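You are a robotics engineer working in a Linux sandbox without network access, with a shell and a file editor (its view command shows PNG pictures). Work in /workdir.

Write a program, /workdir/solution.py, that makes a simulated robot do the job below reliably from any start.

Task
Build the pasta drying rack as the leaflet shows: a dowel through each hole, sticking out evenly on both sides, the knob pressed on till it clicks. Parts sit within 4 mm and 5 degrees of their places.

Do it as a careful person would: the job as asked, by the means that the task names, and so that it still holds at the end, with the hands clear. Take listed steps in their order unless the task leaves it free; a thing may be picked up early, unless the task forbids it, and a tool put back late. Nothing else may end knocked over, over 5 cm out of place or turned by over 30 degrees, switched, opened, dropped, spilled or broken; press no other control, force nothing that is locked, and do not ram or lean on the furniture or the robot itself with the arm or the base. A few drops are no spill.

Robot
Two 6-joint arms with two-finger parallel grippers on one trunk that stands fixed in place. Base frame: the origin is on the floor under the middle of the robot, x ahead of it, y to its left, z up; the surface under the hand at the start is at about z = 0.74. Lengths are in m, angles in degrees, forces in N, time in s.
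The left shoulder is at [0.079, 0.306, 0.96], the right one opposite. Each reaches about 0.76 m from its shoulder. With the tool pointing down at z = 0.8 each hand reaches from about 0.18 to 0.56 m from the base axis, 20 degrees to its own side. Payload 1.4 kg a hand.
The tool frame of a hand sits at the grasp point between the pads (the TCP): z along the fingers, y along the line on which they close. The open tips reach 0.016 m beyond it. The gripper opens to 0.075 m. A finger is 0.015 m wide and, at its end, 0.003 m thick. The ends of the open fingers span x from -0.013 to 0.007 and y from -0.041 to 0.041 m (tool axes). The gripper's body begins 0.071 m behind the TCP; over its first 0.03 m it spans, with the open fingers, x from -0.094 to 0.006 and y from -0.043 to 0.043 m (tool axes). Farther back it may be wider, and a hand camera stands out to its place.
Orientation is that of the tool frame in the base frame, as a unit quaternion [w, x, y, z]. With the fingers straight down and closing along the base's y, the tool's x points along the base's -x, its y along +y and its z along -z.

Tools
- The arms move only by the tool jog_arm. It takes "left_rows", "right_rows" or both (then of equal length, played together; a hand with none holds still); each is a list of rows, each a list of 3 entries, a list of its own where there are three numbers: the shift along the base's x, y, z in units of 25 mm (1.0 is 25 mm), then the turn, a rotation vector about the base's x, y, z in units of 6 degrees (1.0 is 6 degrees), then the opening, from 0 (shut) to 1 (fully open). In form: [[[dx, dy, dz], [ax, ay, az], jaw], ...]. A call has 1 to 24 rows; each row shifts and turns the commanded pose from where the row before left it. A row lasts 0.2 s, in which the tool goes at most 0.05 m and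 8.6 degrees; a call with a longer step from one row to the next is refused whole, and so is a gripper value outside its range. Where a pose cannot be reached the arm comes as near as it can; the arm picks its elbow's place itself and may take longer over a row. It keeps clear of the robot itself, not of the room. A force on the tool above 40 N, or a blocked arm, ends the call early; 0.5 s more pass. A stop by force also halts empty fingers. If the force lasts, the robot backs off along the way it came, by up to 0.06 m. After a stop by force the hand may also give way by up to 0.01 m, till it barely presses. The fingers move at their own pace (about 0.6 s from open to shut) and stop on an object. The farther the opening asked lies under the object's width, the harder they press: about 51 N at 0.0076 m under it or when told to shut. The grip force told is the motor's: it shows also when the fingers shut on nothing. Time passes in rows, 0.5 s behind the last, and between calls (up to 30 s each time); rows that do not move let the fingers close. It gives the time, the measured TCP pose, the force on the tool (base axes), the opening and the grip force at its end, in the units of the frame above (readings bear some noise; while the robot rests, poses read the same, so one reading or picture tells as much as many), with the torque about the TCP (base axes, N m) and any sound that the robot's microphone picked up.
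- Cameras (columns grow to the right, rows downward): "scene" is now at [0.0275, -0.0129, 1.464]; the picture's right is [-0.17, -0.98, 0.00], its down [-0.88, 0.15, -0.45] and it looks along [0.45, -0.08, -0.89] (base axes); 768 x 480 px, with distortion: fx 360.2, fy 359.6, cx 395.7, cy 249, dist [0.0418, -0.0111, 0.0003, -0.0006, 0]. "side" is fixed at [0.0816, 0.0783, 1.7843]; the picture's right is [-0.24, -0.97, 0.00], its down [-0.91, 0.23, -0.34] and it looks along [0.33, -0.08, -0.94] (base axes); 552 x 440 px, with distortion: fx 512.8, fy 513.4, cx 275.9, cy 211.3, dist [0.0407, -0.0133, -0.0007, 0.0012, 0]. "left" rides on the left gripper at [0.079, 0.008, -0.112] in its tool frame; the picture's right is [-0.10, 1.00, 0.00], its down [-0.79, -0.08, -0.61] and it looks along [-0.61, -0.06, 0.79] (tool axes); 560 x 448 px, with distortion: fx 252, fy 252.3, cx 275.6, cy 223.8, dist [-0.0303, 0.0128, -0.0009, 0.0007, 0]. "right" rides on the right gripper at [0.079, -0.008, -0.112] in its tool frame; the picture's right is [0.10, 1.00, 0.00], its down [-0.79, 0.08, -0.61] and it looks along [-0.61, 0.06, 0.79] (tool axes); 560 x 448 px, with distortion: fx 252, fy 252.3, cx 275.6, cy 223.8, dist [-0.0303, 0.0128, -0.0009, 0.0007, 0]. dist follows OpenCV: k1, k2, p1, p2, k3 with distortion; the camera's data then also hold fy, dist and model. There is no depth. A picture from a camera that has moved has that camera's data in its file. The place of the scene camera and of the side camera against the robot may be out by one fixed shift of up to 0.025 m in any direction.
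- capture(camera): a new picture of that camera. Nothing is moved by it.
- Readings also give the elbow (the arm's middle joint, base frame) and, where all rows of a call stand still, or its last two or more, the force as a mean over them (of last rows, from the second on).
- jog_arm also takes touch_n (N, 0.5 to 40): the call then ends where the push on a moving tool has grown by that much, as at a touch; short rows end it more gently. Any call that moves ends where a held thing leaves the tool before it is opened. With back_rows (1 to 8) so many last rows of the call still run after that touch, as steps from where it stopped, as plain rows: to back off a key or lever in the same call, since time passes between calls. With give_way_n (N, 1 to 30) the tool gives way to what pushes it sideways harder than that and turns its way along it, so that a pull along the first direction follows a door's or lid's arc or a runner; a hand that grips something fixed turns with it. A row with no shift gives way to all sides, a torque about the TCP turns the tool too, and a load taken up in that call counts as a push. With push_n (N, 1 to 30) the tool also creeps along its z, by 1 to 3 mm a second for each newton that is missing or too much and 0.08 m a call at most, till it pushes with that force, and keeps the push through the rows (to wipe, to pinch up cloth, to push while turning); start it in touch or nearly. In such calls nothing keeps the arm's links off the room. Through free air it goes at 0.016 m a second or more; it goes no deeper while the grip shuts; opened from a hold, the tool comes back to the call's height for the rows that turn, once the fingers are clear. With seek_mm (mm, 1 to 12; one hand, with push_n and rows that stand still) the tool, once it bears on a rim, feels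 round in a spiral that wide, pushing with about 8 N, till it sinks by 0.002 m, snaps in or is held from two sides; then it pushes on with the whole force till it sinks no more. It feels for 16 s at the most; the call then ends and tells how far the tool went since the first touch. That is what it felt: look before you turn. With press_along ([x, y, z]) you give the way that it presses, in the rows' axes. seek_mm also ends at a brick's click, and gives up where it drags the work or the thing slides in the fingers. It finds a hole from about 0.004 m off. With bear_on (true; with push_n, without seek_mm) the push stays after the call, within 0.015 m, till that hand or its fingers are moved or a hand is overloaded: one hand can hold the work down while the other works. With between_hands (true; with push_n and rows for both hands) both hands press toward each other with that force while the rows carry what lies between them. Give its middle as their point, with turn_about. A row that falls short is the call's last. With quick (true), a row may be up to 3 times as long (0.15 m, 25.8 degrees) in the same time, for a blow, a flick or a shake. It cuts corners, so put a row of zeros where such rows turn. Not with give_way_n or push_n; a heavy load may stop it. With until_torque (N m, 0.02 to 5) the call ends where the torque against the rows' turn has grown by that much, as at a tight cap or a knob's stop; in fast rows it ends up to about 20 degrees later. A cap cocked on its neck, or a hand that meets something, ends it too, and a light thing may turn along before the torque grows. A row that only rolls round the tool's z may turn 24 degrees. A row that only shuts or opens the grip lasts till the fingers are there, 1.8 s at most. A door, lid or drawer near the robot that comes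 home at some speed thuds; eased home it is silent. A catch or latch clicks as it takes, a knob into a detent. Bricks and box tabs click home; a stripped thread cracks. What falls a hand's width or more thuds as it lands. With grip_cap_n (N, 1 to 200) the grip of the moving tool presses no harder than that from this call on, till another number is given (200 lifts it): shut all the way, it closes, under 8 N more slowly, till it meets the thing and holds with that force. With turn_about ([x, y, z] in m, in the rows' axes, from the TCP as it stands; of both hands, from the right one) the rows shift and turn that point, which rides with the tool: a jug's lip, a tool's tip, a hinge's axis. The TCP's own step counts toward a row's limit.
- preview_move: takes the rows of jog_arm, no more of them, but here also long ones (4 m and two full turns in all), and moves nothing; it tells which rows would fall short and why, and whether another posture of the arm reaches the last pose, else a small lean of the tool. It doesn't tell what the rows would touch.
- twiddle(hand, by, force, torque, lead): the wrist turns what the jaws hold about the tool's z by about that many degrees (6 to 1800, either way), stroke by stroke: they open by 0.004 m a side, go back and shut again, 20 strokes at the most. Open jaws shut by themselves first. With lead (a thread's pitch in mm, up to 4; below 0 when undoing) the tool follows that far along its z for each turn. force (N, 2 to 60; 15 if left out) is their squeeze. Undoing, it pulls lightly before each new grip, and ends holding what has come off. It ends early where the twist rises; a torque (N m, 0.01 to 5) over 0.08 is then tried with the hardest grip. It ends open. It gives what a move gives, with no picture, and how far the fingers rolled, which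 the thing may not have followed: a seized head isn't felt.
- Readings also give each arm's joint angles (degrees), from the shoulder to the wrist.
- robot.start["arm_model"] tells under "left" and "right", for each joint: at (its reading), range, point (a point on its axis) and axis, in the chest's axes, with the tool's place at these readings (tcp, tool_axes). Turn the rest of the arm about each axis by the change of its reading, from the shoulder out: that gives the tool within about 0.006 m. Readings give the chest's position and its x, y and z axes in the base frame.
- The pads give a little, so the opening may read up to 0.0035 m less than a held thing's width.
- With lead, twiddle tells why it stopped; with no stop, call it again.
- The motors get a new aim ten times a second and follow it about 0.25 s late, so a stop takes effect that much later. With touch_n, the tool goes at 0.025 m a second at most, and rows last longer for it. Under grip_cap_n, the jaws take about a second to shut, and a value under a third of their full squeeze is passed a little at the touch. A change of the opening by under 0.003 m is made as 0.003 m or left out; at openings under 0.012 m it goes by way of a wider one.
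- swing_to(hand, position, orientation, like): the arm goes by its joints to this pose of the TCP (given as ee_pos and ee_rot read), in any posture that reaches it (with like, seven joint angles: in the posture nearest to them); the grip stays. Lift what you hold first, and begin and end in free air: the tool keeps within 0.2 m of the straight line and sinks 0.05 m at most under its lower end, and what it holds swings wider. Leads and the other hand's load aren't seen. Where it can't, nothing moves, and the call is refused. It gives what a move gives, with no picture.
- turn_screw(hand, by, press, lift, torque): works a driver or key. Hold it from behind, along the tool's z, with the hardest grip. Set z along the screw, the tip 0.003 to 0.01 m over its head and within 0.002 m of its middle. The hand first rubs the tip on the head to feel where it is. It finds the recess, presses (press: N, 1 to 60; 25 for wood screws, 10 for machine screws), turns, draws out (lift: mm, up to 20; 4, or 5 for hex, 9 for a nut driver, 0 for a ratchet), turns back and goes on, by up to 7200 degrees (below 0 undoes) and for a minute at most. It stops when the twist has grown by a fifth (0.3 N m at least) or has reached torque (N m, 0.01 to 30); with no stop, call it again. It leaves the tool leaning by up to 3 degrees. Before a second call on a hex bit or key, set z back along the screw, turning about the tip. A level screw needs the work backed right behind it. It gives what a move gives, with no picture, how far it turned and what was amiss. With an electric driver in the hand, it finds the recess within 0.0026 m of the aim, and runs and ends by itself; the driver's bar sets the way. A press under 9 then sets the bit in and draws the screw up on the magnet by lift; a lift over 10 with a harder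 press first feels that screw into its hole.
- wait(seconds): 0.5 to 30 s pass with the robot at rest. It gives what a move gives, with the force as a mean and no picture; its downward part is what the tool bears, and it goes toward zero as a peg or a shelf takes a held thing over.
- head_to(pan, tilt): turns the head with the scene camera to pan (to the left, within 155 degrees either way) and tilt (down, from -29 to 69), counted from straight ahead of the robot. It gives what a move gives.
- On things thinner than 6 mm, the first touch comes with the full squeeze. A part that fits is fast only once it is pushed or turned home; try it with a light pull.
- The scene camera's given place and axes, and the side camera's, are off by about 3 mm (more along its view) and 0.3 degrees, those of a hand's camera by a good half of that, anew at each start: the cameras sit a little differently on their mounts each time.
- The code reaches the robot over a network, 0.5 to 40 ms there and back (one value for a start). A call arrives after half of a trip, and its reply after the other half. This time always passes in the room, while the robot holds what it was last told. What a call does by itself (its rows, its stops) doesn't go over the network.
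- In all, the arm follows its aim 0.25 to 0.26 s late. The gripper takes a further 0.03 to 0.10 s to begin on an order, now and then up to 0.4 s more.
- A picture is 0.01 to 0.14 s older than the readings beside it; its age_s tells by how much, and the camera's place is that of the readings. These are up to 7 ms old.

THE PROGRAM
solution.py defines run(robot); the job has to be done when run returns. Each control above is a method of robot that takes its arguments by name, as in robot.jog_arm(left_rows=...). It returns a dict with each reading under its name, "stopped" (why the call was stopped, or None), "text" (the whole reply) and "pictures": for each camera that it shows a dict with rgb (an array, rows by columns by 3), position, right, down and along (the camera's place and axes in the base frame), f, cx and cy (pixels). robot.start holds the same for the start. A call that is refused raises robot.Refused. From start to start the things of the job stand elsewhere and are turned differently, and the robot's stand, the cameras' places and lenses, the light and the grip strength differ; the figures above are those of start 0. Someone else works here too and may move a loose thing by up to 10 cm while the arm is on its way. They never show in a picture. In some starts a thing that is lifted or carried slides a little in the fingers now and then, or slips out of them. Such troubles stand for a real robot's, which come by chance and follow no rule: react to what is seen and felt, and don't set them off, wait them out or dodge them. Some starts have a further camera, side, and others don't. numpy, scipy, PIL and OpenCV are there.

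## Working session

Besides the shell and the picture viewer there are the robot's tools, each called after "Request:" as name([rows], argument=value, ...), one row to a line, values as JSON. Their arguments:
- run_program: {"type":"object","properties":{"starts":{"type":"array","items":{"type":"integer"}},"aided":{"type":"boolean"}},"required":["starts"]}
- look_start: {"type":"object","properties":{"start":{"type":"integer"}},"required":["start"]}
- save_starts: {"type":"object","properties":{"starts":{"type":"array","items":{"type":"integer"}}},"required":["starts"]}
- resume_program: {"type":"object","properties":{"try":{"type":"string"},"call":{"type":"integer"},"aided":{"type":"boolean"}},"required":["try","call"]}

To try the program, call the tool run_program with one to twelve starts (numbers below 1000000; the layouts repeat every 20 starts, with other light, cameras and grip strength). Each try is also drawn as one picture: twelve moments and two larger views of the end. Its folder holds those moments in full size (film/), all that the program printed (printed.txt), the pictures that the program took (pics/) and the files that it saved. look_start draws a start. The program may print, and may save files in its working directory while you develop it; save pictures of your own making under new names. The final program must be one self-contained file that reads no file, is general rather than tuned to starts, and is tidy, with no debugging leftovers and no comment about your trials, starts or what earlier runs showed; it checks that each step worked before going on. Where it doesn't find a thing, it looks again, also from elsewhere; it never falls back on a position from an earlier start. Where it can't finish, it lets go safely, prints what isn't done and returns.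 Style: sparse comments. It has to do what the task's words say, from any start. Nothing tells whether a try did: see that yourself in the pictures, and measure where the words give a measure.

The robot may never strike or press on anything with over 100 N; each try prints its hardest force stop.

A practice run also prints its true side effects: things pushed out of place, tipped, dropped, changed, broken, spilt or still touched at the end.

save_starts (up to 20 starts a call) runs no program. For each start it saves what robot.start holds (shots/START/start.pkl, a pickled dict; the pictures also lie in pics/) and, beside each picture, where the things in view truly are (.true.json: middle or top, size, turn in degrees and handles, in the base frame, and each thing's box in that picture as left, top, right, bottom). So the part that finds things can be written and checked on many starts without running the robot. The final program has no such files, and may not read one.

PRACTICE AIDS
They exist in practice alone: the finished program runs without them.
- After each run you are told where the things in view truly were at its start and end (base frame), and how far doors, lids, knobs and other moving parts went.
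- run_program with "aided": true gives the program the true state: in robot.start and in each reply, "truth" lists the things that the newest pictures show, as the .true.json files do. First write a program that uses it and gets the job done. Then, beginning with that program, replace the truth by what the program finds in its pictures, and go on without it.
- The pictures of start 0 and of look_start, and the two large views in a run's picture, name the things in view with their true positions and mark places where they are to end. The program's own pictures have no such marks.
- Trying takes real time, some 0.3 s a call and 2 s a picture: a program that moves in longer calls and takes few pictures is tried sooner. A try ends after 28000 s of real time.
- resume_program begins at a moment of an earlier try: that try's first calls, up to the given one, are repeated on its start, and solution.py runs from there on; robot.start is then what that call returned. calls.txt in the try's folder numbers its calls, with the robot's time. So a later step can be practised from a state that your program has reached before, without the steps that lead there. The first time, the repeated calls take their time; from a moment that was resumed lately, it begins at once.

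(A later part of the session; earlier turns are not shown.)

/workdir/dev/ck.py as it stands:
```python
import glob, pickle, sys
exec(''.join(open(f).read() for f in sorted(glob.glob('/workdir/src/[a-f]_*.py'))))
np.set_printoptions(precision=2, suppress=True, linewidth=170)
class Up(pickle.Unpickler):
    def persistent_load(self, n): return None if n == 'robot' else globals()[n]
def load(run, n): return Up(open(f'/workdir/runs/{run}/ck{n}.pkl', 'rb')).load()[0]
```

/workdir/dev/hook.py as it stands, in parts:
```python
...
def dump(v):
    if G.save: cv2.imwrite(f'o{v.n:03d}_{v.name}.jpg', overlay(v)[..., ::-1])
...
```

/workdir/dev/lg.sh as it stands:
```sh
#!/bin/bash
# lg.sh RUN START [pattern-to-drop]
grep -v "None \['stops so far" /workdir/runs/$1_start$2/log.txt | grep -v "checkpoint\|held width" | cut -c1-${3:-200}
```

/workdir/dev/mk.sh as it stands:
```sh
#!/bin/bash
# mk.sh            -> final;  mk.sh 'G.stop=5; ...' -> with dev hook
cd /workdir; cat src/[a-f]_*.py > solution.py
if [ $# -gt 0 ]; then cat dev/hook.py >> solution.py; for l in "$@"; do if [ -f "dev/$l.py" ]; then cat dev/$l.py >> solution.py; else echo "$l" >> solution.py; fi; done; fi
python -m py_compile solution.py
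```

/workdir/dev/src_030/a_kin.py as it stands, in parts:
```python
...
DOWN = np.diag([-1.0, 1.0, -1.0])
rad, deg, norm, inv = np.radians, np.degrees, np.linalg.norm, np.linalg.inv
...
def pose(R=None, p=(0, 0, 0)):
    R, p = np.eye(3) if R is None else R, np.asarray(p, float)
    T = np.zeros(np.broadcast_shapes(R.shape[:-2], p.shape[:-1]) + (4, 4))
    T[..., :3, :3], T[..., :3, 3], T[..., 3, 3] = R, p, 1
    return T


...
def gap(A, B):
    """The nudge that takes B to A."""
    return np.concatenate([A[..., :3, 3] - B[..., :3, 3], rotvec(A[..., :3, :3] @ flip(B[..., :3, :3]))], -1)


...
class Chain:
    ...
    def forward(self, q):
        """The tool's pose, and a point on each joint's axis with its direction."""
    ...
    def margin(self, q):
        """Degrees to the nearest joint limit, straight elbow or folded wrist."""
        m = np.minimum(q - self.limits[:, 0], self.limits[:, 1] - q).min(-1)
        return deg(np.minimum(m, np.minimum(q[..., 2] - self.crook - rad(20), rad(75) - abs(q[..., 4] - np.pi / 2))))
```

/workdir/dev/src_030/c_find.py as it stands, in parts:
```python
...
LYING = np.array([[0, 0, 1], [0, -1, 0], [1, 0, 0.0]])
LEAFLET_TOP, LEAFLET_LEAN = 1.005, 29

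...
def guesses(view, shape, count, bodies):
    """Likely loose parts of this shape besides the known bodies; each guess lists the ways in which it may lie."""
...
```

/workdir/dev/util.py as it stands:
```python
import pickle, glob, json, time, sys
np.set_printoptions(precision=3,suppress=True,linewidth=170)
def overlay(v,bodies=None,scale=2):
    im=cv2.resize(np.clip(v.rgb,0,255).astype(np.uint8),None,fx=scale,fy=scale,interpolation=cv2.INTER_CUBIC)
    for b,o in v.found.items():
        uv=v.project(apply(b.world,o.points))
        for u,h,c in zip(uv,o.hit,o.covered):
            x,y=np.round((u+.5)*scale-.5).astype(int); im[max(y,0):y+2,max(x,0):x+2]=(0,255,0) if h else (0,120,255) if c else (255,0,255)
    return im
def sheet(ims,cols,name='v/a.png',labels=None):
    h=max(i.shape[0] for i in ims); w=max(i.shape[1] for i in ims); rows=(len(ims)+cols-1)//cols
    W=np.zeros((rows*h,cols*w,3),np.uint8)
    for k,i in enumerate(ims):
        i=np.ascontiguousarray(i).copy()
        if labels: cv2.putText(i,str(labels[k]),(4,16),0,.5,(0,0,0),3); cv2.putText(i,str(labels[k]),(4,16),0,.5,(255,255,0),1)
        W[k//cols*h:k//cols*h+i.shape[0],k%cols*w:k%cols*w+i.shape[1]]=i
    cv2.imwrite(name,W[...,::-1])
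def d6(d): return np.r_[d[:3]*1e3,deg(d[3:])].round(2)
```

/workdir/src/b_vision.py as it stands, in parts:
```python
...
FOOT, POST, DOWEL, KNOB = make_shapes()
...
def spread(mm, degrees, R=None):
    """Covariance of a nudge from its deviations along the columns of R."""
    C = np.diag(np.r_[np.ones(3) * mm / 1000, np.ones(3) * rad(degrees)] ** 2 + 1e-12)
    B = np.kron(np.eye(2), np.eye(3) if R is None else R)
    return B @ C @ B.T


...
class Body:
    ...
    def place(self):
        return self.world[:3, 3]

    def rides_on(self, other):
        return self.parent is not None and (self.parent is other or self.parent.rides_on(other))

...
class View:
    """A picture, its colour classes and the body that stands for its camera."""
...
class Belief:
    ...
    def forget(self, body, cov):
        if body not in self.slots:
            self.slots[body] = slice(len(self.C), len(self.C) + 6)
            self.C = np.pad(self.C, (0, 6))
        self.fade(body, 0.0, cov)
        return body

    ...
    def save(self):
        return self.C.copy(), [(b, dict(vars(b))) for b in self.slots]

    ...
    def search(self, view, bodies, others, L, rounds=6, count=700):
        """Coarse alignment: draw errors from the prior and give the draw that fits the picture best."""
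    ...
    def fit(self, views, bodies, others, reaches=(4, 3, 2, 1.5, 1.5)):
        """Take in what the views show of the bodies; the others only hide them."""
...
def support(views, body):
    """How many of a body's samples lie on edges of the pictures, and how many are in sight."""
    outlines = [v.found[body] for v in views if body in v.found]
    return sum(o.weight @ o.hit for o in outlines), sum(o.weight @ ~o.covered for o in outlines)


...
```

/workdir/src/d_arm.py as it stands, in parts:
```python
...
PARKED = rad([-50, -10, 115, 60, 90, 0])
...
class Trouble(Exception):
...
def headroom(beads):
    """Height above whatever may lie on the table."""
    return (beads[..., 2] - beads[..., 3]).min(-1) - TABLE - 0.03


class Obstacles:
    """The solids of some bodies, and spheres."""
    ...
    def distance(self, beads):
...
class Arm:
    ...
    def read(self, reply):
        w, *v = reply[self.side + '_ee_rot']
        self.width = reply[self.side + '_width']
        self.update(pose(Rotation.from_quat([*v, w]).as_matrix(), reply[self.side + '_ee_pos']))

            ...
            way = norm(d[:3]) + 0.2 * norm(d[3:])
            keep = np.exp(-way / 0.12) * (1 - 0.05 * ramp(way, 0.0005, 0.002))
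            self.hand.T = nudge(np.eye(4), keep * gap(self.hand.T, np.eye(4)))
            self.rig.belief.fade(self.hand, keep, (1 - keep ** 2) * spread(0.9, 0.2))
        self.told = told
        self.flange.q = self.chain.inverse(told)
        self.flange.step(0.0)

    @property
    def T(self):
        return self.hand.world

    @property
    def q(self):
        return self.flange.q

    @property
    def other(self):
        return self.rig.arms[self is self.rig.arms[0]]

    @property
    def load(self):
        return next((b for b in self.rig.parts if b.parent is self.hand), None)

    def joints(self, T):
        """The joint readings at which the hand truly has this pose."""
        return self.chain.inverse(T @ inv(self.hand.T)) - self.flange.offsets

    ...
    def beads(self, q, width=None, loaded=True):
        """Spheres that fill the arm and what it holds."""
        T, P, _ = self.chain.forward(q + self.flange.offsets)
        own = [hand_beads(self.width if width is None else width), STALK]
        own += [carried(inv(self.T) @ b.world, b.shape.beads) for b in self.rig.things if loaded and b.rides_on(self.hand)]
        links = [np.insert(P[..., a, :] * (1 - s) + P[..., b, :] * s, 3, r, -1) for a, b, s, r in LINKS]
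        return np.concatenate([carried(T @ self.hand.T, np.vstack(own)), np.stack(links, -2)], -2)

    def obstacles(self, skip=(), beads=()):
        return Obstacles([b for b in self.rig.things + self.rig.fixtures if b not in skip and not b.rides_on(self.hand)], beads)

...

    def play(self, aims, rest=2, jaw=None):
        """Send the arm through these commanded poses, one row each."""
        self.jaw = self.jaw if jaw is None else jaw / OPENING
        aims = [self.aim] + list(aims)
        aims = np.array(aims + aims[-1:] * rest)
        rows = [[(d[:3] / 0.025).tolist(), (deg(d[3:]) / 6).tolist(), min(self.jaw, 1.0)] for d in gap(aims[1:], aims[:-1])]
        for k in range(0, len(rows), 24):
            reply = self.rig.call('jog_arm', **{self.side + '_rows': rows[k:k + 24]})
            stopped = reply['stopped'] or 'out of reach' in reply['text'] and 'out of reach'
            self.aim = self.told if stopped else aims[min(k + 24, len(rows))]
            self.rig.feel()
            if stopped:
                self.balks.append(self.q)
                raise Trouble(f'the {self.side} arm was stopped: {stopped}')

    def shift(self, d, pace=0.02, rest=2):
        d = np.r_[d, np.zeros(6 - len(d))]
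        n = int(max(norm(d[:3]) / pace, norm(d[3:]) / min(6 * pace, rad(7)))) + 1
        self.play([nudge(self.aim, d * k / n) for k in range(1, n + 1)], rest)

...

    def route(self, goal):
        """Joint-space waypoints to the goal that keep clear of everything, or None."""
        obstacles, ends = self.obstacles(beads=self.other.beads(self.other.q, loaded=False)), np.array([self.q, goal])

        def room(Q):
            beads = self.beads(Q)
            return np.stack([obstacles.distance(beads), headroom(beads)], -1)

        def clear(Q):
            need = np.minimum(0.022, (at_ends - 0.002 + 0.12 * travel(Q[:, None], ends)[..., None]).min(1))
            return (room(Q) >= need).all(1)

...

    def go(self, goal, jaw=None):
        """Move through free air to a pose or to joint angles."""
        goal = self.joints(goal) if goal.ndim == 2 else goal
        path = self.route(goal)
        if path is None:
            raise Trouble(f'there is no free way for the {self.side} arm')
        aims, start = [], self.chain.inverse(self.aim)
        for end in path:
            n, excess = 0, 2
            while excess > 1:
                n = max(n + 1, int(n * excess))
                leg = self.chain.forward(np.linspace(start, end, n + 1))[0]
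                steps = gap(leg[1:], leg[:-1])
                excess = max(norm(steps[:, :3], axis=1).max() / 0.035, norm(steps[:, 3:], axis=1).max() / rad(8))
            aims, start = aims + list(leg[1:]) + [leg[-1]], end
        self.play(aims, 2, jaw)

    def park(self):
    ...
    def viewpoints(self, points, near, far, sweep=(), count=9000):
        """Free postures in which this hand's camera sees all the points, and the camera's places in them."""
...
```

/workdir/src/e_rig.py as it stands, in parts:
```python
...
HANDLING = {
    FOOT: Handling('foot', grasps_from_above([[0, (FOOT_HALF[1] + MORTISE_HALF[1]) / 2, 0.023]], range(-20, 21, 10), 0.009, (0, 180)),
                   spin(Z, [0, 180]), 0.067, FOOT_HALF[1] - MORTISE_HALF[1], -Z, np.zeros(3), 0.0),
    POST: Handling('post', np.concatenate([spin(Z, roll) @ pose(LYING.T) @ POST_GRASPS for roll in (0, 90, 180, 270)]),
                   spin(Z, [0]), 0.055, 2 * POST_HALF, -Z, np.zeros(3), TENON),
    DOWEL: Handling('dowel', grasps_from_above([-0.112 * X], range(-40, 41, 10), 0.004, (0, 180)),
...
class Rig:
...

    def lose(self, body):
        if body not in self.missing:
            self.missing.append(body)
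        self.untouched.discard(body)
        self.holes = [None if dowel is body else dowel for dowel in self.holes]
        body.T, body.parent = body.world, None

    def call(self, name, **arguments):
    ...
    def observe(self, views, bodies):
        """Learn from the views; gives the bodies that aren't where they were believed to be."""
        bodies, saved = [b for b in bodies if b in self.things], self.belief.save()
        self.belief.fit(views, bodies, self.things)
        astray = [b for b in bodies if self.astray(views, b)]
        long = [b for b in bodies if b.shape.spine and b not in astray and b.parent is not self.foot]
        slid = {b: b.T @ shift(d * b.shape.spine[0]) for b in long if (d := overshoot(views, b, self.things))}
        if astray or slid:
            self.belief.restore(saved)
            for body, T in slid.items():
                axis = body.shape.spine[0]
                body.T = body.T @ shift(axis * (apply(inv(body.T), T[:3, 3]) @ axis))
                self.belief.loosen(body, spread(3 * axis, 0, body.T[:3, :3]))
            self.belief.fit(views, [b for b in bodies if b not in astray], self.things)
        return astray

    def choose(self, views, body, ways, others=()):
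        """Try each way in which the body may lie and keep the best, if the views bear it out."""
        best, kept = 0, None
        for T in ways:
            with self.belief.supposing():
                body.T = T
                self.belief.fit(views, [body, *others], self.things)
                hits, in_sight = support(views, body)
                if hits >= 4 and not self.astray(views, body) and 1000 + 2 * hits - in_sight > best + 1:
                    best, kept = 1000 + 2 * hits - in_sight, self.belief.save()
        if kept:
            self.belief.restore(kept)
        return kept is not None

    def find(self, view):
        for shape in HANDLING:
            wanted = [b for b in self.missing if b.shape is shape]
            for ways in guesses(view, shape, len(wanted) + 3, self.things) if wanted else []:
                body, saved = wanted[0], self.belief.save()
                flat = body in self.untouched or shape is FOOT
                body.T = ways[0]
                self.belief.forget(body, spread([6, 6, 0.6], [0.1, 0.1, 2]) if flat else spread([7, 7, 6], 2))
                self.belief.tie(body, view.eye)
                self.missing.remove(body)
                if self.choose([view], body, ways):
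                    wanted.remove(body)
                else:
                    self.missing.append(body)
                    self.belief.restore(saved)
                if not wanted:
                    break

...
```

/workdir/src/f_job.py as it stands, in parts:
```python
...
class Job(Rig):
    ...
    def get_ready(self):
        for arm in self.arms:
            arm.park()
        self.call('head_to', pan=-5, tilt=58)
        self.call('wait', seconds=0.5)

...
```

```bash
cd /workdir; dev/lg.sh 033 4 170 | grep  "TROUBLE\|TRUTH\|!!\|force" | head -70; grep -h "preview" runs/*/printed.txt | head -5; ls dev
```

```text
  29.0    TRUTH new dowel rest [309. 270. 748.] -88.0 @ pic 1
 104.8    TRUTH moved rack foot [353.  -7. 755.] -102.0 -> [314. -26. 755.] -137.0 @ pic 16
 179.2    TRUTH moved red knob [ 222. -118.  756.] 59.0 -> [238.  95. 756.] 44.0 @ pic 35
 234.1    TRUTH moved rack foot [314. -26. 755.] -137.0 -> [320. -20. 755.] -137.0 @ pic 48
 606.2    TRUTH moved rack foot [320. -20. 755.] -137.0 -> [325. -15. 755.] -138.0 @ pic 152
 611.1    TRUTH moved rack foot [325. -15. 755.] -138.0 -> [327. -12. 755.] -138.0 @ pic 154
 614.2    TRUTH moved rack foot [327. -12. 755.] -138.0 -> [324. -18. 756.] -139.0 @ pic 155
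 616.6    TRUTH moved rack foot [324. -18. 756.] -139.0 -> [306. -34. 755.] -139.0 @ pic 156
 619.5    TRUTH moved rack foot [306. -34. 755.] -139.0 -> [317. -21. 755.] -140.0 @ pic 157
 622.7 TROUBLE the post is not where it was @ ['thread:1692', 'centre:1672', 'slide:1627', 'confirm:1350']
 739.0    TRUTH moved rack foot [317. -21. 755.] -140.0 -> [419.  24. 773.] -139.0 @ pic 169
 739.0    TRUTH moved leaflet [ 583. -133.  873.] -92.0 -> [ 592. -135.  873.] -94.0 @ pic 169
 744.4 TROUBLE something is in the way of the left hand @ ['thread:1698', 'regrip:1643', 'grasp:1374', 'settle:887']
 751.0    TRUTH moved rack foot [419.  24. 773.] -139.0 -> [417.  41. 755.] -127.0 @ pic 171
 758.4    TRUTH moved leaflet [ 592. -135.  873.] -94.0 -> [ 600. -136.  873.] -96.0 @ pic 172
 764.7 TROUBLE the dowel is not where it was @ ['thread:1695', 'measure_row:1662', 'measure:1650', 'confirm:1350']
 877.6    TRUTH moved rack foot [417.  41. 755.] -127.0 -> [412.  42. 755.] -128.0 @ pic 200
 886.4    TRUTH moved rack foot [412.  42. 755.] -128.0 -> [408.  45. 755.] -129.0 @ pic 203
 889.2    TRUTH moved rack foot [408.  45. 755.] -129.0 -> [402.  49. 755.] -130.0 @ pic 204
 909.7    TRUTH moved rack foot [402.  49. 755.] -130.0 -> [398.  51. 755.] -131.0 @ pic 212
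 929.7    TRUTH moved rack foot [398.  51. 755.] -131.0 -> [395.  52. 755.] -132.0 @ pic 220
 944.3 TROUBLE dowel 6 sticks in its hole @ ['thread:1692', 'centre:1672', 'slide:1629']
 964.8 TROUBLE the dowel is not where it was @ ['thread:1695', 'measure_row:1662', 'measure:1650', 'confirm:1350']
 978.3 TROUBLE the dowel is not where it was @ ['thread:1695', 'measure_row:1662', 'measure:1650', 'confirm:1350']
1079.7 TROUBLE dowel 6 sticks in its hole @ ['thread:1698', 'centre:1672', 'slide:1629']
1207.9    TRUTH moved rack foot [395.  52. 755.] -132.0 -> [398.  54. 755.] -132.0 @ pic 276
1210.0    TRUTH moved rack foot [398.  54. 755.] -132.0 -> [402.  59. 755.] -133.0 @ pic 277
1213.5    TRUTH moved rack foot [402.  59. 755.] -133.0 -> [407.  64. 755.] -133.0 @ pic 278
1710.1    !! ['heard: snap']
an1.pkl
an1.py
an10.py
an11.py
an12.py
an13.py
an14.py
an15.py
an16.py
an17.py
an18.py
an19.py
an2.py
an20.py
an21.py
an3.py
an4.py
an5.py
an6.py
ck.py
col.py
collect.py
exp1.py
exp10.py
exp11.py
exp12.py
exp13.py
exp14.py
exp2.py
exp3.py
exp4.py
exp5.py
exp6.py
exp7.py
exp8.py
exp9.py
exp9b.py
expbase.py
fitknob.py
geo0.py
hook.py
kin0.py
lg.sh
lib1.py
lib2.py
lib2_old.py
lib2b.py
lib3.py
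mk.sh
off.py
off2.py
sh.py
src_030
t1.py
t_kin.py
util.py
zoomknob.py
```

```bash
cd /workdir; dev/lg.sh 033 4 150 | grep -v "STEP\|entered\| enter \|ERR\| put \|pick" | sed -n 1,100p; python - <<'E'
import json,glob
f=sorted(glob.glob('/workdir/shots/4/pics/*scene.true.json'))[0]
print(open(f).read()[:900])
E
```

```text
   9.8   find 0 missing []
  29.0    TRUTH new dowel rest [309. 270. 748.] -88.0 @ pic 1
 104.8    TRUTH moved rack foot [353.  -7. 755.] -102.0 -> [314. -26. 755.] -137.0 @ pic 16
 124.8    slid 21 post 17
 124.8    inhand 21 p [-17.2   0.2  -8.9   0.6  -0.5  -0.1]
 130.6    slid 22 post -4
 130.6    inhand 22 p [18.6 -0.1  8.6  0.6  0.3  0.3]
 136.3    slid 24 post 2
 167.9   see 31r 32s  | moved [ 0.  0.  0. -0. -0. -0.] ASTRAY k
 172.2    inhand 33 34 k [-1.6 -2.1  3.   0.2  0.6  0.2]
 179.2    TRUTH moved red knob [ 222. -118.  756.] 59.0 -> [238.  95. 756.] 44.0 @ pic 35
 204.9    inhand 40 d0 [ 4.2  0.1 -0.4 -0.   0.6 -0.1]
 211.6    slid 42 dowel -3
 211.6    inhand 42 d0 [-5.5  0.   3.5  0.  -0.   0. ]
 228.9    slid 46 dowel -9
 228.9    inhand 46 d0 [-5.1  0.   3.  -0.   0.  -0.1]
 232.0    slid 47 dowel -19
 232.0    inhand 47 d0 [-16.6  -0.   10.   -0.1   0.2  -0.2]
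 234.1    TRUTH moved rack foot [314. -26. 755.] -137.0 -> [320. -20. 755.] -137.0 @ pic 48
 237.2    slid 49 dowel 26
 237.2    inhand 49 d0 [ 23.9  -0.1 -14.5  -0.   -0.   -0. ]
 248.8  slide 143(1.9/0.2) JAM 142(1.8/-0.9) 98(3.0/1.7) 72(2.7/1.6) 48(2.7/1.7) 25(2.8/1.9) 0(-2.9/-1.7) foot [ 4.7  5.6 -0. ]
 272.9  REGRIP [ 2.14  2.17 -0.  ]
 290.7  slide 3(1.5/-0.0) 2(1.7/0.6) 0(1.7/0.3) foot [0.2 0.2 0.1]
 293.6    TRUE post [320. -20. 889.] 0:0.7 | est -0.3
 317.8    inhand 70 d3 [-5.1  0.1  0.4  0.   0.3  0.2]
 349.9  slide 137(2.0/0.1) 110(1.3/0.1) 89(1.4/1.1) 64(1.2/1.2) 41(1.2/1.7) 17(0.9/1.6) 0(0.8/1.6) foot [-0.4  0.3 -0. ]
 352.8    TRUE post [319. -20. 889.] 0:2.1 1:0.7 | est -0.3 0.7
 369.2    inhand 85 86 d4 [-3.6 -0.2  2.   0.   0.3 -0. ]
 412.3  slide 135(2.2/-0.1) 110(1.5/-0.0) 84(1.6/-0.0) 60(1.6/-0.1) 34(1.6/-0.1) 11(1.8/0.0) 1(-1.7/0.1) foot [ 0.5 -0.4 -0. ]
 415.1    TRUE post [320. -20. 889.] 0:0.7 1:0.7 2:-2.1 | est -0.4 0.6 -2.1
 442.3    slid 107 dowel -3
 471.9    slid 117 dowel -12
 471.9    inhand 117 d7 [-7.3 -0.   1.3 -0.  -0.2 -0.1]
 477.4  slide 135(1.6/-0.0) 114(1.6/0.5) 92(1.4/1.5) 67(1.2/1.7) 43(1.3/1.7) 25(1.1/1.7) 1(1.5/1.7) 0(1.5/1.7) foot [ 0.3  0.1 -0. ]
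 486.3    slid 122 dowel 8
 497.4  REGRIP [ 5.17 -5.15  0.03]
 518.4  slide 6(1.6/-0.0) 1(1.7/-0.0) foot [-0.3 -0.1 -0.1]
 539.0    slid 131 dowel 10
 539.0  REGRIP [-8.08  7.99 -0.1 ]
 543.1    slid 132 dowel 11
 554.9  slide 1(-0.5/-0.2) foot [0. 0. 0.]
 557.8    TRUE post [320. -20. 889.] 0:1.4 1:0.0 2:-2.8 3:2.1 | est -0.3 0.3 -2.2 1.9
 593.9    slid 147 dowel -6
 601.5    slid 150 dowel -4
 603.9    slid 151 dowel -24
 603.9    inhand 151 d2 [-21.    0.1   3.9  -0.   -0.   -0. ]
 606.2    TRUTH moved rack foot [320. -20. 755.] -137.0 -> [325. -15. 755.] -138.0 @ pic 152
 611.1    TRUTH moved rack foot [325. -15. 755.] -138.0 -> [327. -12. 755.] -138.0 @ pic 154
 614.2    TRUTH moved rack foot [327. -12. 755.] -138.0 -> [324. -18. 756.] -139.0 @ pic 155
 614.2    slid 155 dowel 17
 614.2    inhand 155 d2 [20.  -0.1 -3.9 -0.   0.3 -0.2]
 616.6    TRUTH moved rack foot [324. -18. 756.] -139.0 -> [306. -34. 755.] -139.0 @ pic 156
 616.6    slid 156 dowel -19
 616.6    inhand 156 d2 [-15.7   0.2   3.   -0.    0.3  -0.2]
 619.5    TRUTH moved rack foot [306. -34. 755.] -139.0 -> [317. -21. 755.] -140.0 @ pic 157
 619.5   see 157r d2 52/82 | moved [-0.6 -0.2  0.6 -0.   0.1  0. ] ASTRAY p
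 619.5    slid 157 dowel -4
 619.5   see 157r d2 54/84 | moved [ 2.3  2.   0.1 -0.   0.   0. ] ASTRAY p
 619.5  slide 138(1.6/0.0) 111(1.8/0.1) 86(1.7/0.0) 63(1.5/0.1) JAM 63(2.0/-1.8) JAM 61(3.0/0.2) 37(4.4/2.5) foot [-12.1 -13.2  -1.2]
 622.7 TROUBLE the post is not where it was @ ['thread:1692', 'centre:1672', 'slide:1627', 'confirm:1350']
 634.0   see 158s k 41/41 d1 100/110 d5 86/102 d6 88/100 | moved [-0.1  0.  -0.1  0.   0.  -0. ] ASTRAY f
 634.0   find 158 missing ['f']
 643.7   find 159 missing ['f']
 656.6   find 160 missing ['f']
 665.7   find 161 missing ['f']
 675.5   find 162 missing ['f']
 687.4   find 163 missing ['f']
 700.6   find 164 missing ['f']
 724.0  REGRIP [-59.49 -55.69  -2.8 ]
 739.0    TRUTH moved rack foot [317. -21. 755.] -140.0 -> [419.  24. 773.] -139.0 @ pic 169
 739.0    TRUTH moved leaflet [ 583. -133.  873.] -92.0 -> [ 592. -135.  873.] -94.0 @ pic 169
 744.4 TROUBLE something is in the way of the left hand @ ['thread:1698', 'regrip:1643', 'grasp:1374', 'settle:887']
 751.0    TRUTH moved rack foot [419.  24. 773.] -139.0 -> [417.  41. 755.] -127.0 @ pic 171
 751.0   find 171 missing ['f']
 758.4    TRUTH moved leaflet [ 592. -135.  873.] -94.0 -> [ 600. -136.  873.] -96.0 @ pic 172
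 758.4   find 172 missing []
 764.7   see 173l d0 112/112 d4 107/112 p 74/82 f 46/48 | moved [ 4.3  4.1 -1.  -0.7  0.6  0.8] ASTRAY d2
 764.7   see 173l d0 112/112 d4 106/112 p 74/82 f 46/48 | moved [ 0.1 -0.  -0.  -0.1 -0.  -0. ] ASTRAY d2
 764.7 TROUBLE the dowel is not where it was @ ['thread:1695', 'measure_row:1662', 'measure:1650', 'confirm:1350']
 771.5   find 174 missing []
 775.8   see 175l d0 111/112 d4 111/112 p 76/84 f 31/31 | moved [ 1.1  0.5 -0.2 -0.4  0.3 -0.2] ASTRAY d2
 775.8    slid 175 dowel 46
 786.0  REGRIP [-18.62 -26.6    0.03]
 817.6  slide 32(1.1/-0.2) 9(1.8/-0.3) 3(2.2/0.5) 3(2.3/1.1) 0(-2.4/-1.4) foot [ 0.2 -0.9 -0.3]
 820.5    slid 184 185 dowel 3
 820.5    TRUE post [416.  41. 889.] 0:5.6 1:-38.8 2:-2.2 3:-50.2 4:-0.2 | est 5.1 0.4 -1.6 1.8 0.2
 846.5    inhand 190 d5 [-2.1  0.1 -2.2 -0.1 -2.5 -0.7]
 851.4    inhand 191 d5 [-0.5  0.3 -0.4  1.1 -2.8  0.2]
 857.9    inhand 193 d5 [ 2.9  0.9  3.   0.2  0.2 -0.1]
 867.5    slid 196 dowel 45
 867.5    inhand 196 d5 [ 41.8   0.1 -19.7  -0.   -0.   -0. ]
 875.0    slid 199 dowel -12
 875.0    inhand 199 d5 [-18.3  -0.2   8.7  -0.1  -0.3   0. ]
 877.6    TRUTH moved rack foot [417.  41. 755.] -127.0 -> [412.  42. 755.] -128.0 @ pic 200
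 877.6    slid 200 dowel 11
 877.6    inhand 200 d5 [10.3  0.1 -4.6 -0.   0.1 -0.1]
 877.6   see 200l d5 74/90 f 17/17 | moved [ 9.3 -6.4 -0.  -0.1 -0.2 -0.1] ASTRAY p
 881.2    slid 201 dowel -4
 886.4    TRUTH moved rack foot [412.  42. 755.] -128.0 -> [408.  45. 755.] -129.0 @ pic 203
{"time_s": 0.0, "things": [{"name": "rack foot", "centre": [0.353, -0.007, 0.755], "size": [0.17, 0.13, 0.03], "yaw": -102.0, "tilt": 0, "foot_top_z": [0.74, 0.77], "box": [365, 195, 441, 257]}, {"name": "rack post", "centre": [0.314, 0.12, 0.754], "size": [0.028, 0.028, 0.282], "yaw": -90.0, "tilt": 90, "foot_top_z": [0.74, 0.768], "box": [344, 190, 364, 285]}, {"name": "long dowel", "centre": [0.307, 0.329, 0.757], "size": [0.28, 0.01, 0.01], "yaw": 2.0, "tilt": 7, "foot_top_z": [0.751, 0.763], "box": [263, 190, 282, 282]}, {"name": "long dowel", "centre": [0.308, 0.289, 0.757], "size": [0.28, 0.01, 0.01], "yaw": 2.0, "tilt": 7, "foot_top_z": [0.751, 0.763], "box": [280, 190, 297, 283]}, {"name": "long dowel", "centre": [0.287, -0.18, 0.757], "size": [0.28, 0.01, 0.01], "yaw": -4.0, "tilt": 7, "foot_top_z": [0.751, 0.763], "box": [469, 202, 474, 288]}, {"name": "long dowel", "centre": 
```

```bash
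cd /workdir; ls runs/033_start6/pics | wc -l; ls runs/033_start6/pics | sed -n 9,16p; du -sh runs; df -h . | tail -1
cat > dev/exp15.py <<'E'
def run(robot):
    job = Job(robot); job.get_ready()
    arm = job.arms[1]
    def prev(aims):
        aims = np.array([arm.aim] + list(aims))
        rows = [[(d[:3] / 0.025).tolist(), (deg(d[3:]) / 6).tolist(), 1.0] for d in gap(aims[1:], aims[:-1])]
        return robot.preview_move(right_rows=rows)
    r = prev([pose(DOWN, [0.3, -0.2, 0.85]), pose(DOWN, [0.3, -0.1, 0.8])]); print({k: v for k, v in r.items() if k != 'pictures'})
    r = prev([pose(DOWN, [0.3, -0.2, 0.9]), pose(DOWN, [0.2, -0.2, 0.85]), pose(DOWN, [0.14, -0.2, 0.82]), pose(DOWN, [0.3, -0.1, 0.8])]); print({k: v for k, v in r.items() if k != 'pictures'})
    rng = np.random.default_rng(1); out = []
    obst = Obstacles(job.fixtures[1:])
    Q, eyes = arm.viewpoints([0.28, -0.1, 0.8], 0.12, 0.3) if False else (None, None)
    while len(out) < 250:
        q = rng.uniform(arm.chain.limits[:, 0], arm.chain.limits[:, 1])
        if arm.chain.margin(q) < 8: continue
        b = arm.beads(q); d = obst.distance(b); T = arm.chain.forward(q)[0]
        if not -0.01 < d < 0.045 or headroom(b) < 0 or T[0, 3] < 0.12 or not -0.45 < T[1, 3] < 0.2: continue
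        path = arm.chain.forward(np.linspace(arm.q, q, 13)[1:])[0]
        if obst.distance(arm.beads(np.linspace(arm.q, q, 13)[1:-1])).min() < min(0.03, d + 0.004): continue
        try: r = prev(path)
        except robot.Refused as e: print('refused', e); continue
        out.append((q, float(d), r['text']))
    pickle.dump(out, open('prev.pkl', 'wb'))
E
dev/mk.sh exp15
```

```text
700
006_scene.json
006_scene.png
010_left.json
010_left.png
014_left.json
014_left.png
018_left.json
018_left.png
2.0G	runs
/dev/vda        252G  3.5G   78G   5% /
```

Request:
run_program(starts=[5], aided=true)

```text
start 5: the program ran to its end; ended at 16 s after 256 calls; force stops 0; side effects: none; picture: runs/034_start5/film.png
truly, at the start (base frame, m): rack foot middle [0.368, -0.112, 0.755], turned -90.0 degrees; rack post middle [0.298, 0.03, 0.754], turned -91.0 degrees; long dowel middle [0.269, 0.208, 0.757], turned 5.0 degrees; long dowel middle [0.272, 0.168, 0.757], turned 5.0 degrees; long dowel middle [0.319, -0.316, 0.757], turned -1.0 degrees; long dowel middle [0.319, -0.356, 0.757], turned -1.0 degrees; long dowel middle [0.276, 0.128, 0.757], turned 5.0 degrees; long dowel middle [0.28, 0.089, 0.757], turned 5.0 degrees; long dowel middle [0.318, -0.396, 0.757], turned -1.0 degrees; long dowel middle [0.317, -0.435, 0.757], turned -1.0 degrees; red knob middle [0.269, -0.143, 0.756], turned 103.0 degrees; dowel rest middle [0.274, 0.148, 0.748], turned -85.0 degrees; dowel rest middle [0.318, -0.375, 0.748], turned -91.0 degrees; long peppermint stick middle [0.415, 0.296, 0.758], turned -90.0 degrees; leaflet middle [0.581, -0.101, 0.873], turned -87.0 degrees; short peppermint stick middle [0.27, 0.412, 0.769], turned -90.0 degrees
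truly, at the end (base frame, m): rack foot middle [0.368, -0.112, 0.755], turned -90.0 degrees; rack post middle [0.298, 0.03, 0.754], turned -91.0 degrees; long dowel middle [0.269, 0.208, 0.757], turned 5.0 degrees; long dowel middle [0.272, 0.168, 0.757], turned 5.0 degrees; long dowel middle [0.319, -0.316, 0.757], turned -1.0 degrees; long dowel middle [0.319, -0.356, 0.757], turned -1.0 degrees; long dowel middle [0.276, 0.128, 0.757], turned 5.0 degrees; long dowel middle [0.28, 0.089, 0.757], turned 5.0 degrees; long dowel middle [0.318, -0.396, 0.757], turned -1.0 degrees; long dowel middle [0.317, -0.435, 0.757], turned -1.0 degrees; red knob middle [0.269, -0.143, 0.756], turned 103.0 degrees; gingerbread man middle [0.195, 0.468, 0.778], turned -90.0 degrees; fir tree cookie middle [0.245, 0.468, 0.779], turned -90.0 degrees; surfboard cookie middle [0.295, 0.468, 0.783], turned -90.0 degrees; short peppermint stick middle [0.22, 0.412, 0.769], turned -90.0 degrees; short peppermint stick middle [0.27, 0.412, 0.769], turned -90.0 degrees
er posture of the arm reaches the last pose)", 'right hand would fall short': "row 3 (row 3: the arm would meet the robot's body; short by 0.035 m and 0.0 degrees; another posture of the arm reaches the last pose)", 'truth': [{'name': 'rack foot', 'centre': [0.368, -0.112, 0.755], 'size': [0.17, 0.13, 0.03], 'yaw': -90.0, 'tilt': 0, 'foot_top_z': [0.74, 0.77]}, {'name': 'rack post', 'centre': [0.298, 0.03, 0.754], 'size': [0.028, 0.028, 0.282], 'yaw': -91.0, 'tilt': 90, 'foot_top_z': [0.74, 0.768]}, {'name': 'long dowel', 'centre': [0.269, 0.208, 0.757], 'size': [0.28, 0.01, 0.01], 'yaw': 5.0, 'tilt': 7, 'foot_top_z': [0.751, 0.763]}, {'name': 'long dowel', 'centre': [0.272, 0.168, 0.757], 'size': [0.28, 0.01, 0.01], 'yaw':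 5.0, 'tilt': 7, 'foot_top_z': [0.751, 0.763]}, {'name': 'long dowel', 'centre': [0.319, -0.316, 0.757], 'size': [0.28, 0.01, 0.01], 'yaw': -1.0, 'tilt': 7, 'foot_top_z': [0.751, 0.763]}, {'name': 'long dowel', 'centre': [0.319, -0.356, 0.757], 'size': [0.28, 0.01, 0.01], 'yaw': -1.0, 'tilt': 7, 'foot_top_z': [0.751, 0.763]}, {'name': 'long dowel', 'centre': [0.276, 0.128, 0.757], 'size': [0.28, 0.01, 0.01], 'yaw': 5.0, 'tilt': 7, 'foot_top_z': [0.751, 0.763]}, {'name': 'long dowel', 'centre': [0.28, 0.089, 0.757], 'size': [0.28, 0.01, 0.01], 'yaw': 5.0, 'tilt': 7, 'foot_top_z': [0.751, 0.763]}, {'name': 'long dowel', 'centre': [0.318, -0.396, 0.757], 'size': [0.28, 0.01, 0.01], 'yaw': -1.0, 'tilt': 7, 'foot_top_z': [0.751, 0.763]}, {'name': 'long dowel', 'centre': [0.317, -0.435, 0.757], 'size': [0.28, 0.01, 0.01], 'yaw': -1.0, 'tilt': 7, 'foot_top_z': [0.751, 0.763]}, {'name': 'red knob', 'centre': [0.269, -0.143, 0.756], 'size': [0.032, 0.032, 0.032], 'yaw': 103.0, 'tilt': 0, 'foot_top_z': [0.74, 0.772]}, {'name': 'gingerbread man', 'centre': [0.195, 0.468, 0.778], 'size': [0.044, 0.008, 0.068], 'yaw': -90.0, 'tilt': 0, 'foot_top_z': [0.744, 0.811]}, {'name': 'fir tree cookie', 'centre': [0.245, 0.468, 0.779], 'size': [0.048, 0.008, 0.07], 'yaw': -90.0, 'tilt': 0, 'foot_top_z': [0.744, 0.814]}, {'name': 'short peppermint stick', 'centre': [0.22, 0.412, 0.769], 'size': [0.012, 0.012, 0.05], 'yaw': -90.0, 'tilt': 0, 'foot_top_z': [0.744, 0.794]}, {'name': 'short peppermint stick', 'centre': [0.27, 0.412, 0.769], 'size': [0.012, 0.012, 0.05], 'yaw': -90.0, 'tilt': 0, 'foot_top_z': [0.744, 0.794]}, {'name': 'cookie rack', 'centre': [0.245, 0.45, 0.747], 'size': [0.104, 0.15, 0.014], 'yaw': -90.0, 'tilt': 0, 'foot_top_z': [0.74, 0.754]}]}
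```

```bash
cd /workdir; cut -c1-420 runs/034_start5/printed.txt | head -5; cat > dev/an22.py <<'E'
exec(open('/workdir/dev/ck.py').read())
import re
job = load('033_start5', 3); arm = job.arms[1]
out = pickle.load(open('/workdir/runs/034_start5/prev.pkl', 'rb'))
obst = Obstacles(job.fixtures[1:3])
rows = []
for q, d, text in out:
    bad = 'short' in text
    b = arm.beads(q); dd = obst.distance(b[:, None]); k = dd.argmin()
    m = re.search(r'row (\d+): ([^;]*); short by ([\d.]+) m', text)
    rows.append((d * 1e3, bad, k, b[k] * 1e3, m.groups() if m else text[-60:]))
rows.sort(key=lambda r: r[0])
print([('%.0f' % r[0]) + '*' * r[1] for r in rows])
for r in rows:
    if r[1] and r[0] > 4: print('%.0f' % r[0], r[2], r[3].round(0), r[4])
E
python dev/an22.py | cut -c1-2500
```

```text
{'stopped': None, 'text': 'every row is in reach', 'every row is in reach': '', 'truth': [{'name': 'rack foot', 'centre': [0.368, -0.112, 0.755], 'size': [0.17, 0.13, 0.03], 'yaw': -90.0, 'tilt': 0, 'foot_top_z': [0.74, 0.77]}, {'name': 'rack post', 'centre': [0.298, 0.03, 0.754], 'size': [0.028, 0.028, 0.282], 'yaw': -91.0, 'tilt': 90, 'foot_top_z': [0.74, 0.768]}, {'name': 'long dowel', 'centre': [0.269, 0.208, 0.7
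{'stopped': None, 'text': "right hand would fall short: row 3 (row 3: the arm would meet the robot's body; short by 0.035 m and 0.0 degrees; another posture of the arm reaches the last pose)", 'right hand would fall short': "row 3 (row 3: the arm would meet the robot's body; short by 0.035 m and 0.0 degrees; another posture of the arm reaches the last pose)", 'truth': [{'name': 'rack foot', 'centre': [0.368, -0.112, 
['-10*', '-9*', '-9', '-9', '-9*', '-8*', '-8*', '-7*', '-7*', '-6', '-6*', '-6', '-6*', '-6', '-6*', '-5*', '-5', '-4', '-4*', '-4', '-4', '-3*', '-3', '-3*', '-3', '-2*', '-2', '-2*', '-2', '-2', '-1', '-1', '-1*', '-1', '-1*', '-1', '-1', '-0', '-0*', '0', '1*', '2', '2', '2*', '2', '3', '3*', '3', '3', '4', '4', '4', '5*', '5', '5', '6', '6', '6', '6*', '6', '6', '6', '7', '7', '7*', '7*', '7', '8', '8', '8', '8', '8', '9', '9', '9*', '9', '9', '9*', '10', '10', '10', '10', '10', '11*', '11', '12', '12', '12', '12*', '12*', '12', '12*', '12', '12', '12', '12', '12', '12', '12', '13', '13', '13', '13', '14', '14', '14', '14', '14*', '14', '15', '15', '15', '16', '16', '16', '16', '16*', '16', '16', '16', '17', '17*', '17', '17', '17', '17', '17', '18', '18', '18*', '18', '18', '19', '19', '19', '19', '20*', '20', '21', '21', '21', '21', '21', '22', '22', '22', '22', '22', '23', '23*', '23', '23', '23*', '23', '24', '24', '24', '24', '24', '25', '25', '25', '26', '26', '26', '26', '26', '26', '26', '27', '27', '28', '28', '28', '28', '28*', '29', '29', '29', '29', '29', '29', '29', '30*', '30', '30', '31', '31', '31', '31', '31', '31', '31', '32', '32', '32', '32', '32', '33', '33', '33', '33*', '33', '34', '34', '35', '35', '35', '35', '36', '36', '36*', '36', '36', '36', '36', '37', '38*', '38', '39', '39', '39', '40', '40', '40', '40', '40', '41', '41*',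 '41*', '41', '41', '42', '42', '42', '43', '43', '43', '43', '43*', '43', '43', '44', '44', '44', '44', '44', '44*', '44', '44']
5 7 [ 121. -302.  884.   20.] ('8', "the arm would meet the robot's body", '0.021')
6 29 [ 155. -342.  883.   22.] ('12', "the arm would meet the robot's body", '0.005')
7 29 [  60. -316.  889.   22.] ('7', "the arm would meet the robot's body", '0.017')
7 32 [  12. -113. 1115.   65.] ('12', "the arm would meet the robot's body", '0.026')
9 31 [  38.  -97. 1391.   45.] ('12', "the arm would meet the robot's body", '0.045')
9 0 [ 160. -103.  875.    9.] ('12', "the arm would meet the robot's body", '0.014')
11 8 [ 170. -149.  865.    9.] ('7', "the arm would meet the robot's body", '0.017')
12 0 [ 130. -242.  878.    9.] ('7', "the arm would meet the robot's body", '0.018')
12 15 [  65. -181.  892.   20.] ('10', "the arm would meet the robot's body", '0.012')
12 0 [ 146. -291.  880.    9.] ('10', "the arm would meet the robot's body", '0.011')
14 8 [ 156. -209.  880.    9.] ('10', "the arm would meet the robot's body", '0.011')
16 7 [  56.  -73. 1522.   20.] ('12', "the arm would meet the robot's body", '0.004')
17 32 [ -84. -117. 1038.   65.] ('12', "the arm would meet the robot's body", '0.01')
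18 7 [ 170. -256.  897.   20.] ('11', "the arm would meet the robot's body", '0.019')
20 0 [ 144. -158.  884.    9.] ('12', "the arm would meet the robot's body", '0.032')
23 32 [  -5. -128. 1128.   65.] ('12', "the arm would meet the robot's body", '0.006')
23 7 [  58. -256.  902.   20.] ('8', "the arm would meet the robot's body", '0.007')
28 23 [  61.  -94. 1515.   34.] ('12', "the arm would meet the robot's body", '0.017')
30 15 [ 185. -290.  899.   20.] ('12', "the arm would meet the robot's body", '0.01')
33 8 [ 114. -403.  900.    9.] ('12', "the arm would meet the robot's body", '0.004')
36 2 [ 183. -223.  903.   17.] ('7', "the arm would meet the robot's body", '0.012')
38 7 [ 137. -304.  916.   20.] ('12', "the arm would meet the robot's body", '0.004')
41 32 [  26. -147. 1156.   65.] ('12', "the arm would meet the robot's body", '0.034')
41 32 [ -90. -141. 1072.   65.] ('12', "the arm would meet the robot's body", '0.005')
43 29 [ 111. -267.  924.   22.] ('8', "the arm would meet the robot's body", '0.034')
44 32 [ -96. -142. 1064.   65.] ('11', "the arm would meet the robot's body", '0.005')
```

```bash
cd /workdir; python - <<'E'
import re
def sub(f, a, b, n=1):
    s = open(f).read(); assert s.count(a) >= 1, (f, a); assert n != 1 or s.count(a) == 1, (f, a, s.count(a)); open(f, 'w').write(s.replace(a, b))
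f = 'src/d_arm.py'
sub(f, '''        aims = [self.aim] + list(aims)
        aims = np.array(aims + aims[-1:] * rest)
        rows = [[(d[:3] / 0.025).tolist(), (deg(d[3:]) / 6).tolist(), min(self.jaw, 1.0)] for d in gap(aims[1:], aims[:-1])]
        for k in range(0, len(rows), 24):
            reply = self.rig.call('jog_arm', **{self.side + '_rows': rows[k:k + 24]})
            stopped = reply['stopped'] or 'out of reach' in reply['text'] and 'out of reach'
            self.aim = self.told if stopped else aims[min(k + 24, len(rows))]
''', '''        aims = list(aims) + [[self.aim, *aims][-1]] * rest
        for k in range(0, len(aims), 24):
            reply = self.rig.call('jog_arm', **self.rows(aims[k:k + 24]))
            stopped = reply['stopped'] or 'out of reach' in reply['text'] and 'out of reach'
            self.aim = self.told if stopped else aims[k:k + 24][-1]
''')
sub(f, '''    def play(self, aims, rest=2, jaw=None):
''', '''    def rows(self, aims):
        steps = gap(np.array(aims), np.array([self.aim, *aims[:-1]]))
        return {self.side + '_rows': [[(d[:3] / 0.025).tolist(), (deg(d[3:]) / 6).tolist(), min(self.jaw, 1.0)] for d in steps]}

    def reaches(self, aims):
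        with suppress(self.rig.robot.Refused):
            return 'fall short' not in self.rig.robot.preview_move(**self.rows(aims[::-(len(aims) // 24 + 1)][::-1]))['text']

    def play(self, aims, rest=2, jaw=None):
''')
sub(f, '''    def route(self, goal):
''', '''    def route(self, goal, clearance):
''')
sub(f, "need = np.minimum(0.022, ", "need = np.minimum(clearance, ")
sub(f, '''    def go(self, goal, jaw=None):
        """Move through free air to a pose or to joint angles."""
        goal = self.joints(goal) if goal.ndim == 2 else goal
        path = self.route(goal)
        if path is None:
            raise Trouble(f'there is no free way for the {self.side} arm')
        aims, start''', '''    def trace(self, path):
        aims, start''')
sub(f, '''        self.play(aims, 2, jaw)
''', '''        return aims

    def go(self, goal, jaw=None):
        """Move through free air to a pose or to joint angles."""
        goal = self.joints(goal) if goal.ndim == 2 else goal
        for clearance in (0.022, 0.04, 0.011):
            path = self.route(goal, clearance)
            if path and self.reaches(aims := self.trace(path)):
                return self.play(aims, 2, jaw)
        self.balks.append(goal)
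        raise Trouble(f'there is no free way for the {self.side} arm')
''')
sub(f, "Obstacles([b for b in self.rig.things + self.rig.fixtures if", "Obstacles([b for b in self.rig.standing + self.rig.fixtures if")
f = 'src/e_rig.py'
sub(f, '''    def lose(self, body):
''', '''    @property
    def rack(self):
        return [b for b in self.parts if b.rides_on(self.foot)]

    @property
    def standing(self):
        """What the arms must avoid: a rack that has shifted still stands near its old place."""
        return self.things + ([self.foot] + self.rack if self.rack and self.foot in self.missing else [])

    def lose(self, body):
''')
E
cat > dev/an23.py <<'E'
exec(open('/workdir/dev/ck.py').read())
exec(open('/workdir/dev/util.py').read())
import json
from PIL import Image
def loadpic(f):
    d = json.load(open(f[:-4] + '.json')); d['rgb'] = np.array(Image.open(f).convert('RGB')); return d
if __name__ == '__main__':
    for run, ck, n in (('033_start4', 11, 158), ('033_start6', 14, 253)):
        fs = sorted(glob.glob(f'/workdir/runs/{run}/pics/*_scene.png'), key=lambda f: int(f.split('/')[-1].split('_')[0]))
        print([f.split('/')[-1][:-10] for f in fs]); print(json.load(open(fs[3][:-4] + '.json')))
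E
python dev/an23.py; grep -n "checkpoint 1[0-4]" runs/033_start4/log.txt runs/033_start6/log.txt; grep -n "scene" runs/033_start4/calls.txt | awk '{print $1,$2,$3,$4,$5}' | sed -n 18,30p
```

```text
['000', '006', '039', '052', '055', '078', '080', '112', '115', '136', '138', '176', '203', '204', '215', '217', '249', '250', '262', '264', '298', '299', '310', '312', '348', '373', '395', '396', '407', '409', '452', '499', '506', '538', '539', '551', '554', '648', '653', '658', '731', '755', '763', '774', '776', '822', '823', '837', '840', '872', '873', '915', '948', '972', '1005', '1036', '1051', '1064', '1066', '1107', '1123', '1127']
{'position': [0.0359, -0.0073, 1.4708], 'right': [-0.0885, -0.9961, 0.0], 'down': [-0.8444, 0.0751, -0.5304], 'along': [0.5283, -0.047, -0.8477], 'f': 301.2, 'cx': 395.7, 'cy': 249.0, 'fy': 300.7, 'dist': [0.0418, -0.0111, 0.0003, -0.0006, 0], 'model': 'radial', 'age_s': 0.12}
['000', '006', '040', '054', '057', '079', '082', '101', '103', '146', '148', '183', '215', '216', '229', '231', '254', '297', '298', '312', '314', '360', '394', '402', '412', '414', '449', '475', '476', '487', '489', '521', '522', '534', '536', '579', '580', '591', '593', '624', '659', '660', '674', '676', '694', '702', '715', '737', '751', '770', '772', '794', '807', '829', '840', '858', '907']
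{'position': [0.0359, -0.0072, 1.4709], 'right': [-0.0875, -0.9962, 0.0], 'down': [-0.844, 0.0742, -0.5312], 'along': [0.5291, -0.0465, -0.8473], 'f': 351.8, 'cx': 395.7, 'cy': 249.0, 'fy': 351.2, 'dist': [0.0418, -0.0111, 0.0003, -0.0006, 0], 'model': 'radial', 'age_s': 0.028}
runs/033_start4/log.txt:156: 415.1 checkpoint 10 call 269 cpu 40
runs/033_start4/log.txt:202: 557.8 checkpoint 11 call 363 cpu 50
runs/033_start4/log.txt:282: 820.5 checkpoint 12 call 501 cpu 80
runs/033_start4/log.txt:438:1154.8 checkpoint 13 call 722 cpu 105
runs/033_start4/log.txt:479:1230.5 checkpoint 14 call 782 cpu 111
runs/033_start6/log.txt:119: 545.9 checkpoint 10 call 367 cpu 51
runs/033_start6/log.txt:140: 646.8 checkpoint 11 call 439 cpu 57
runs/033_start6/log.txt:153: 700.8 checkpoint 12 call 484 cpu 61
runs/033_start6/log.txt:165: 772.2 checkpoint 13 call 541 cpu 66
runs/033_start6/log.txt:194: 882.9 checkpoint 14 call 620 cpu 73
```

```bash
cd /workdir; python - <<'E'
def sub(f, a, b, n=1):
    s = open(f).read(); assert s.count(a) == 1, (f, a, s.count(a)); open(f, 'w').write(s.replace(a, b))
f = 'src/e_rig.py'
sub(f, '''    def choose(self, views, body, ways, others=()):
        """Try each way in which the body may lie and keep the best, if the views bear it out."""
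        best, kept = 0, None
''', '''    def choose(self, views, body, ways):
        """Try each way in which the body may lie and keep the best, if the views bear it out."""
        best, kept, bodies = 0, None, [body] + [b for b in self.parts if b.rides_on(body)]
''')
sub(f, '''                self.belief.fit(views, [body, *others], self.things)
                hits, in_sight = support(views, body)
''', '''                self.belief.fit(views, bodies, self.things)
                hits, in_sight = np.sum([support(views, b) for b in bodies], 0)
''')
sub(f, '''            for ways in guesses(view, shape, len(wanted) + 3, self.things) if wanted else []:
                body, saved = wanted[0], self.belief.save()
                flat = body in self.untouched or shape is FOOT
                body.T = ways[0]
                self.belief.forget(body, spread([6, 6, 0.6], [0.1, 0.1, 2]) if flat else spread([7, 7, 6], 2))
''', '''            if shape is FOOT and self.rack:
                tries, doubt = [shift(NEARBY) @ self.foot.T], spread([14, 14, 0.3], [0.1, 0.1, 7])
            else:
                tries, doubt = guesses(view, shape, len(wanted) + 3, self.things), spread([6, 6, 0.6], [0.1, 0.1, 2])
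            for ways in tries if wanted else []:
                body, saved = wanted[0], self.belief.save()
                body.T = ways[0]
                self.belief.forget(body, doubt if body in self.untouched or shape is FOOT else spread([7, 7, 6], 2))
''')
sub('src/c_find.py', "LEAFLET_TOP, LEAFLET_LEAN", "NEARBY = 0.035 * np.array([[x, y, 0] for x in range(-3, 4) for y in range(-3, 4) if x * x + y * y < 11])\nLEAFLET_TOP, LEAFLET_LEAN", ) if False else None
s = open('src/c_find.py').read()
s = s.replace("LEAFLET_TOP, LEAFLET_LEAN = 1.005, 29", "NEARBY = 0.035 * np.array([[x, y, 0] for x in range(-3, 4) for y in range(-3, 4) if x * x + y * y < 11])\nLEAFLET_TOP, LEAFLET_LEAN = 1.005, 29")
open('src/c_find.py', 'w').write(s)
E
cat > dev/an24.py <<'E'
exec(open('/workdir/dev/an23.py').read().split("if __name__")[0])
import time
for run, ck, calls in (('033_start4', 11, (452, 499, 506, 538, 731)), ('033_start6', 14, (715, 737, 751, 770))):
  for c in calls:
    job = load(run, ck); pic = loadpic(glob.glob(f'/workdir/runs/{run}/pics/{c}_scene.png')[0])
    v = View(pic, job.scene_eye, np.vstack([a.beads(PARKED, loaded=False) for a in job.arms]), job.gains['scene'])
    T0 = job.foot.T; job.lose(job.foot); t = time.time(); job.find(v)
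    print(run, c, [HANDLING[b.shape].name for b in job.missing], np.r_[gap(job.foot.T, T0)[:3] * 1e3, deg(gap(job.foot.T, T0)[5])].round(1), '%.1fs' % (time.time() - t))
E
python dev/an24.py
```

```text
033_start4 452 [] [-3.7 -0.1 -0.  -2.8] 8.1s
033_start4 499 [] [94.  64.7  0.   9.7] 8.3s
033_start4 506 [] [93.9 64.8  0.1  9.7] 8.2s
033_start4 538 [] [93.8 64.4  0.   9.6] 7.8s
033_start4 731 [] [72.6 75.6  0.   5.3] 7.7s
033_start6 715 [] [ 14.9 -12.6  -0.1  -0.6] 10.1s
033_start6 737 [] [ 48.2 -16.2  -0.   17.5] 10.1s
033_start6 751 [] [ 48.1 -15.9   0.   17.5] 10.4s
033_start6 770 [] [ 48.2 -16.1   0.   17.5] 11.1s
```

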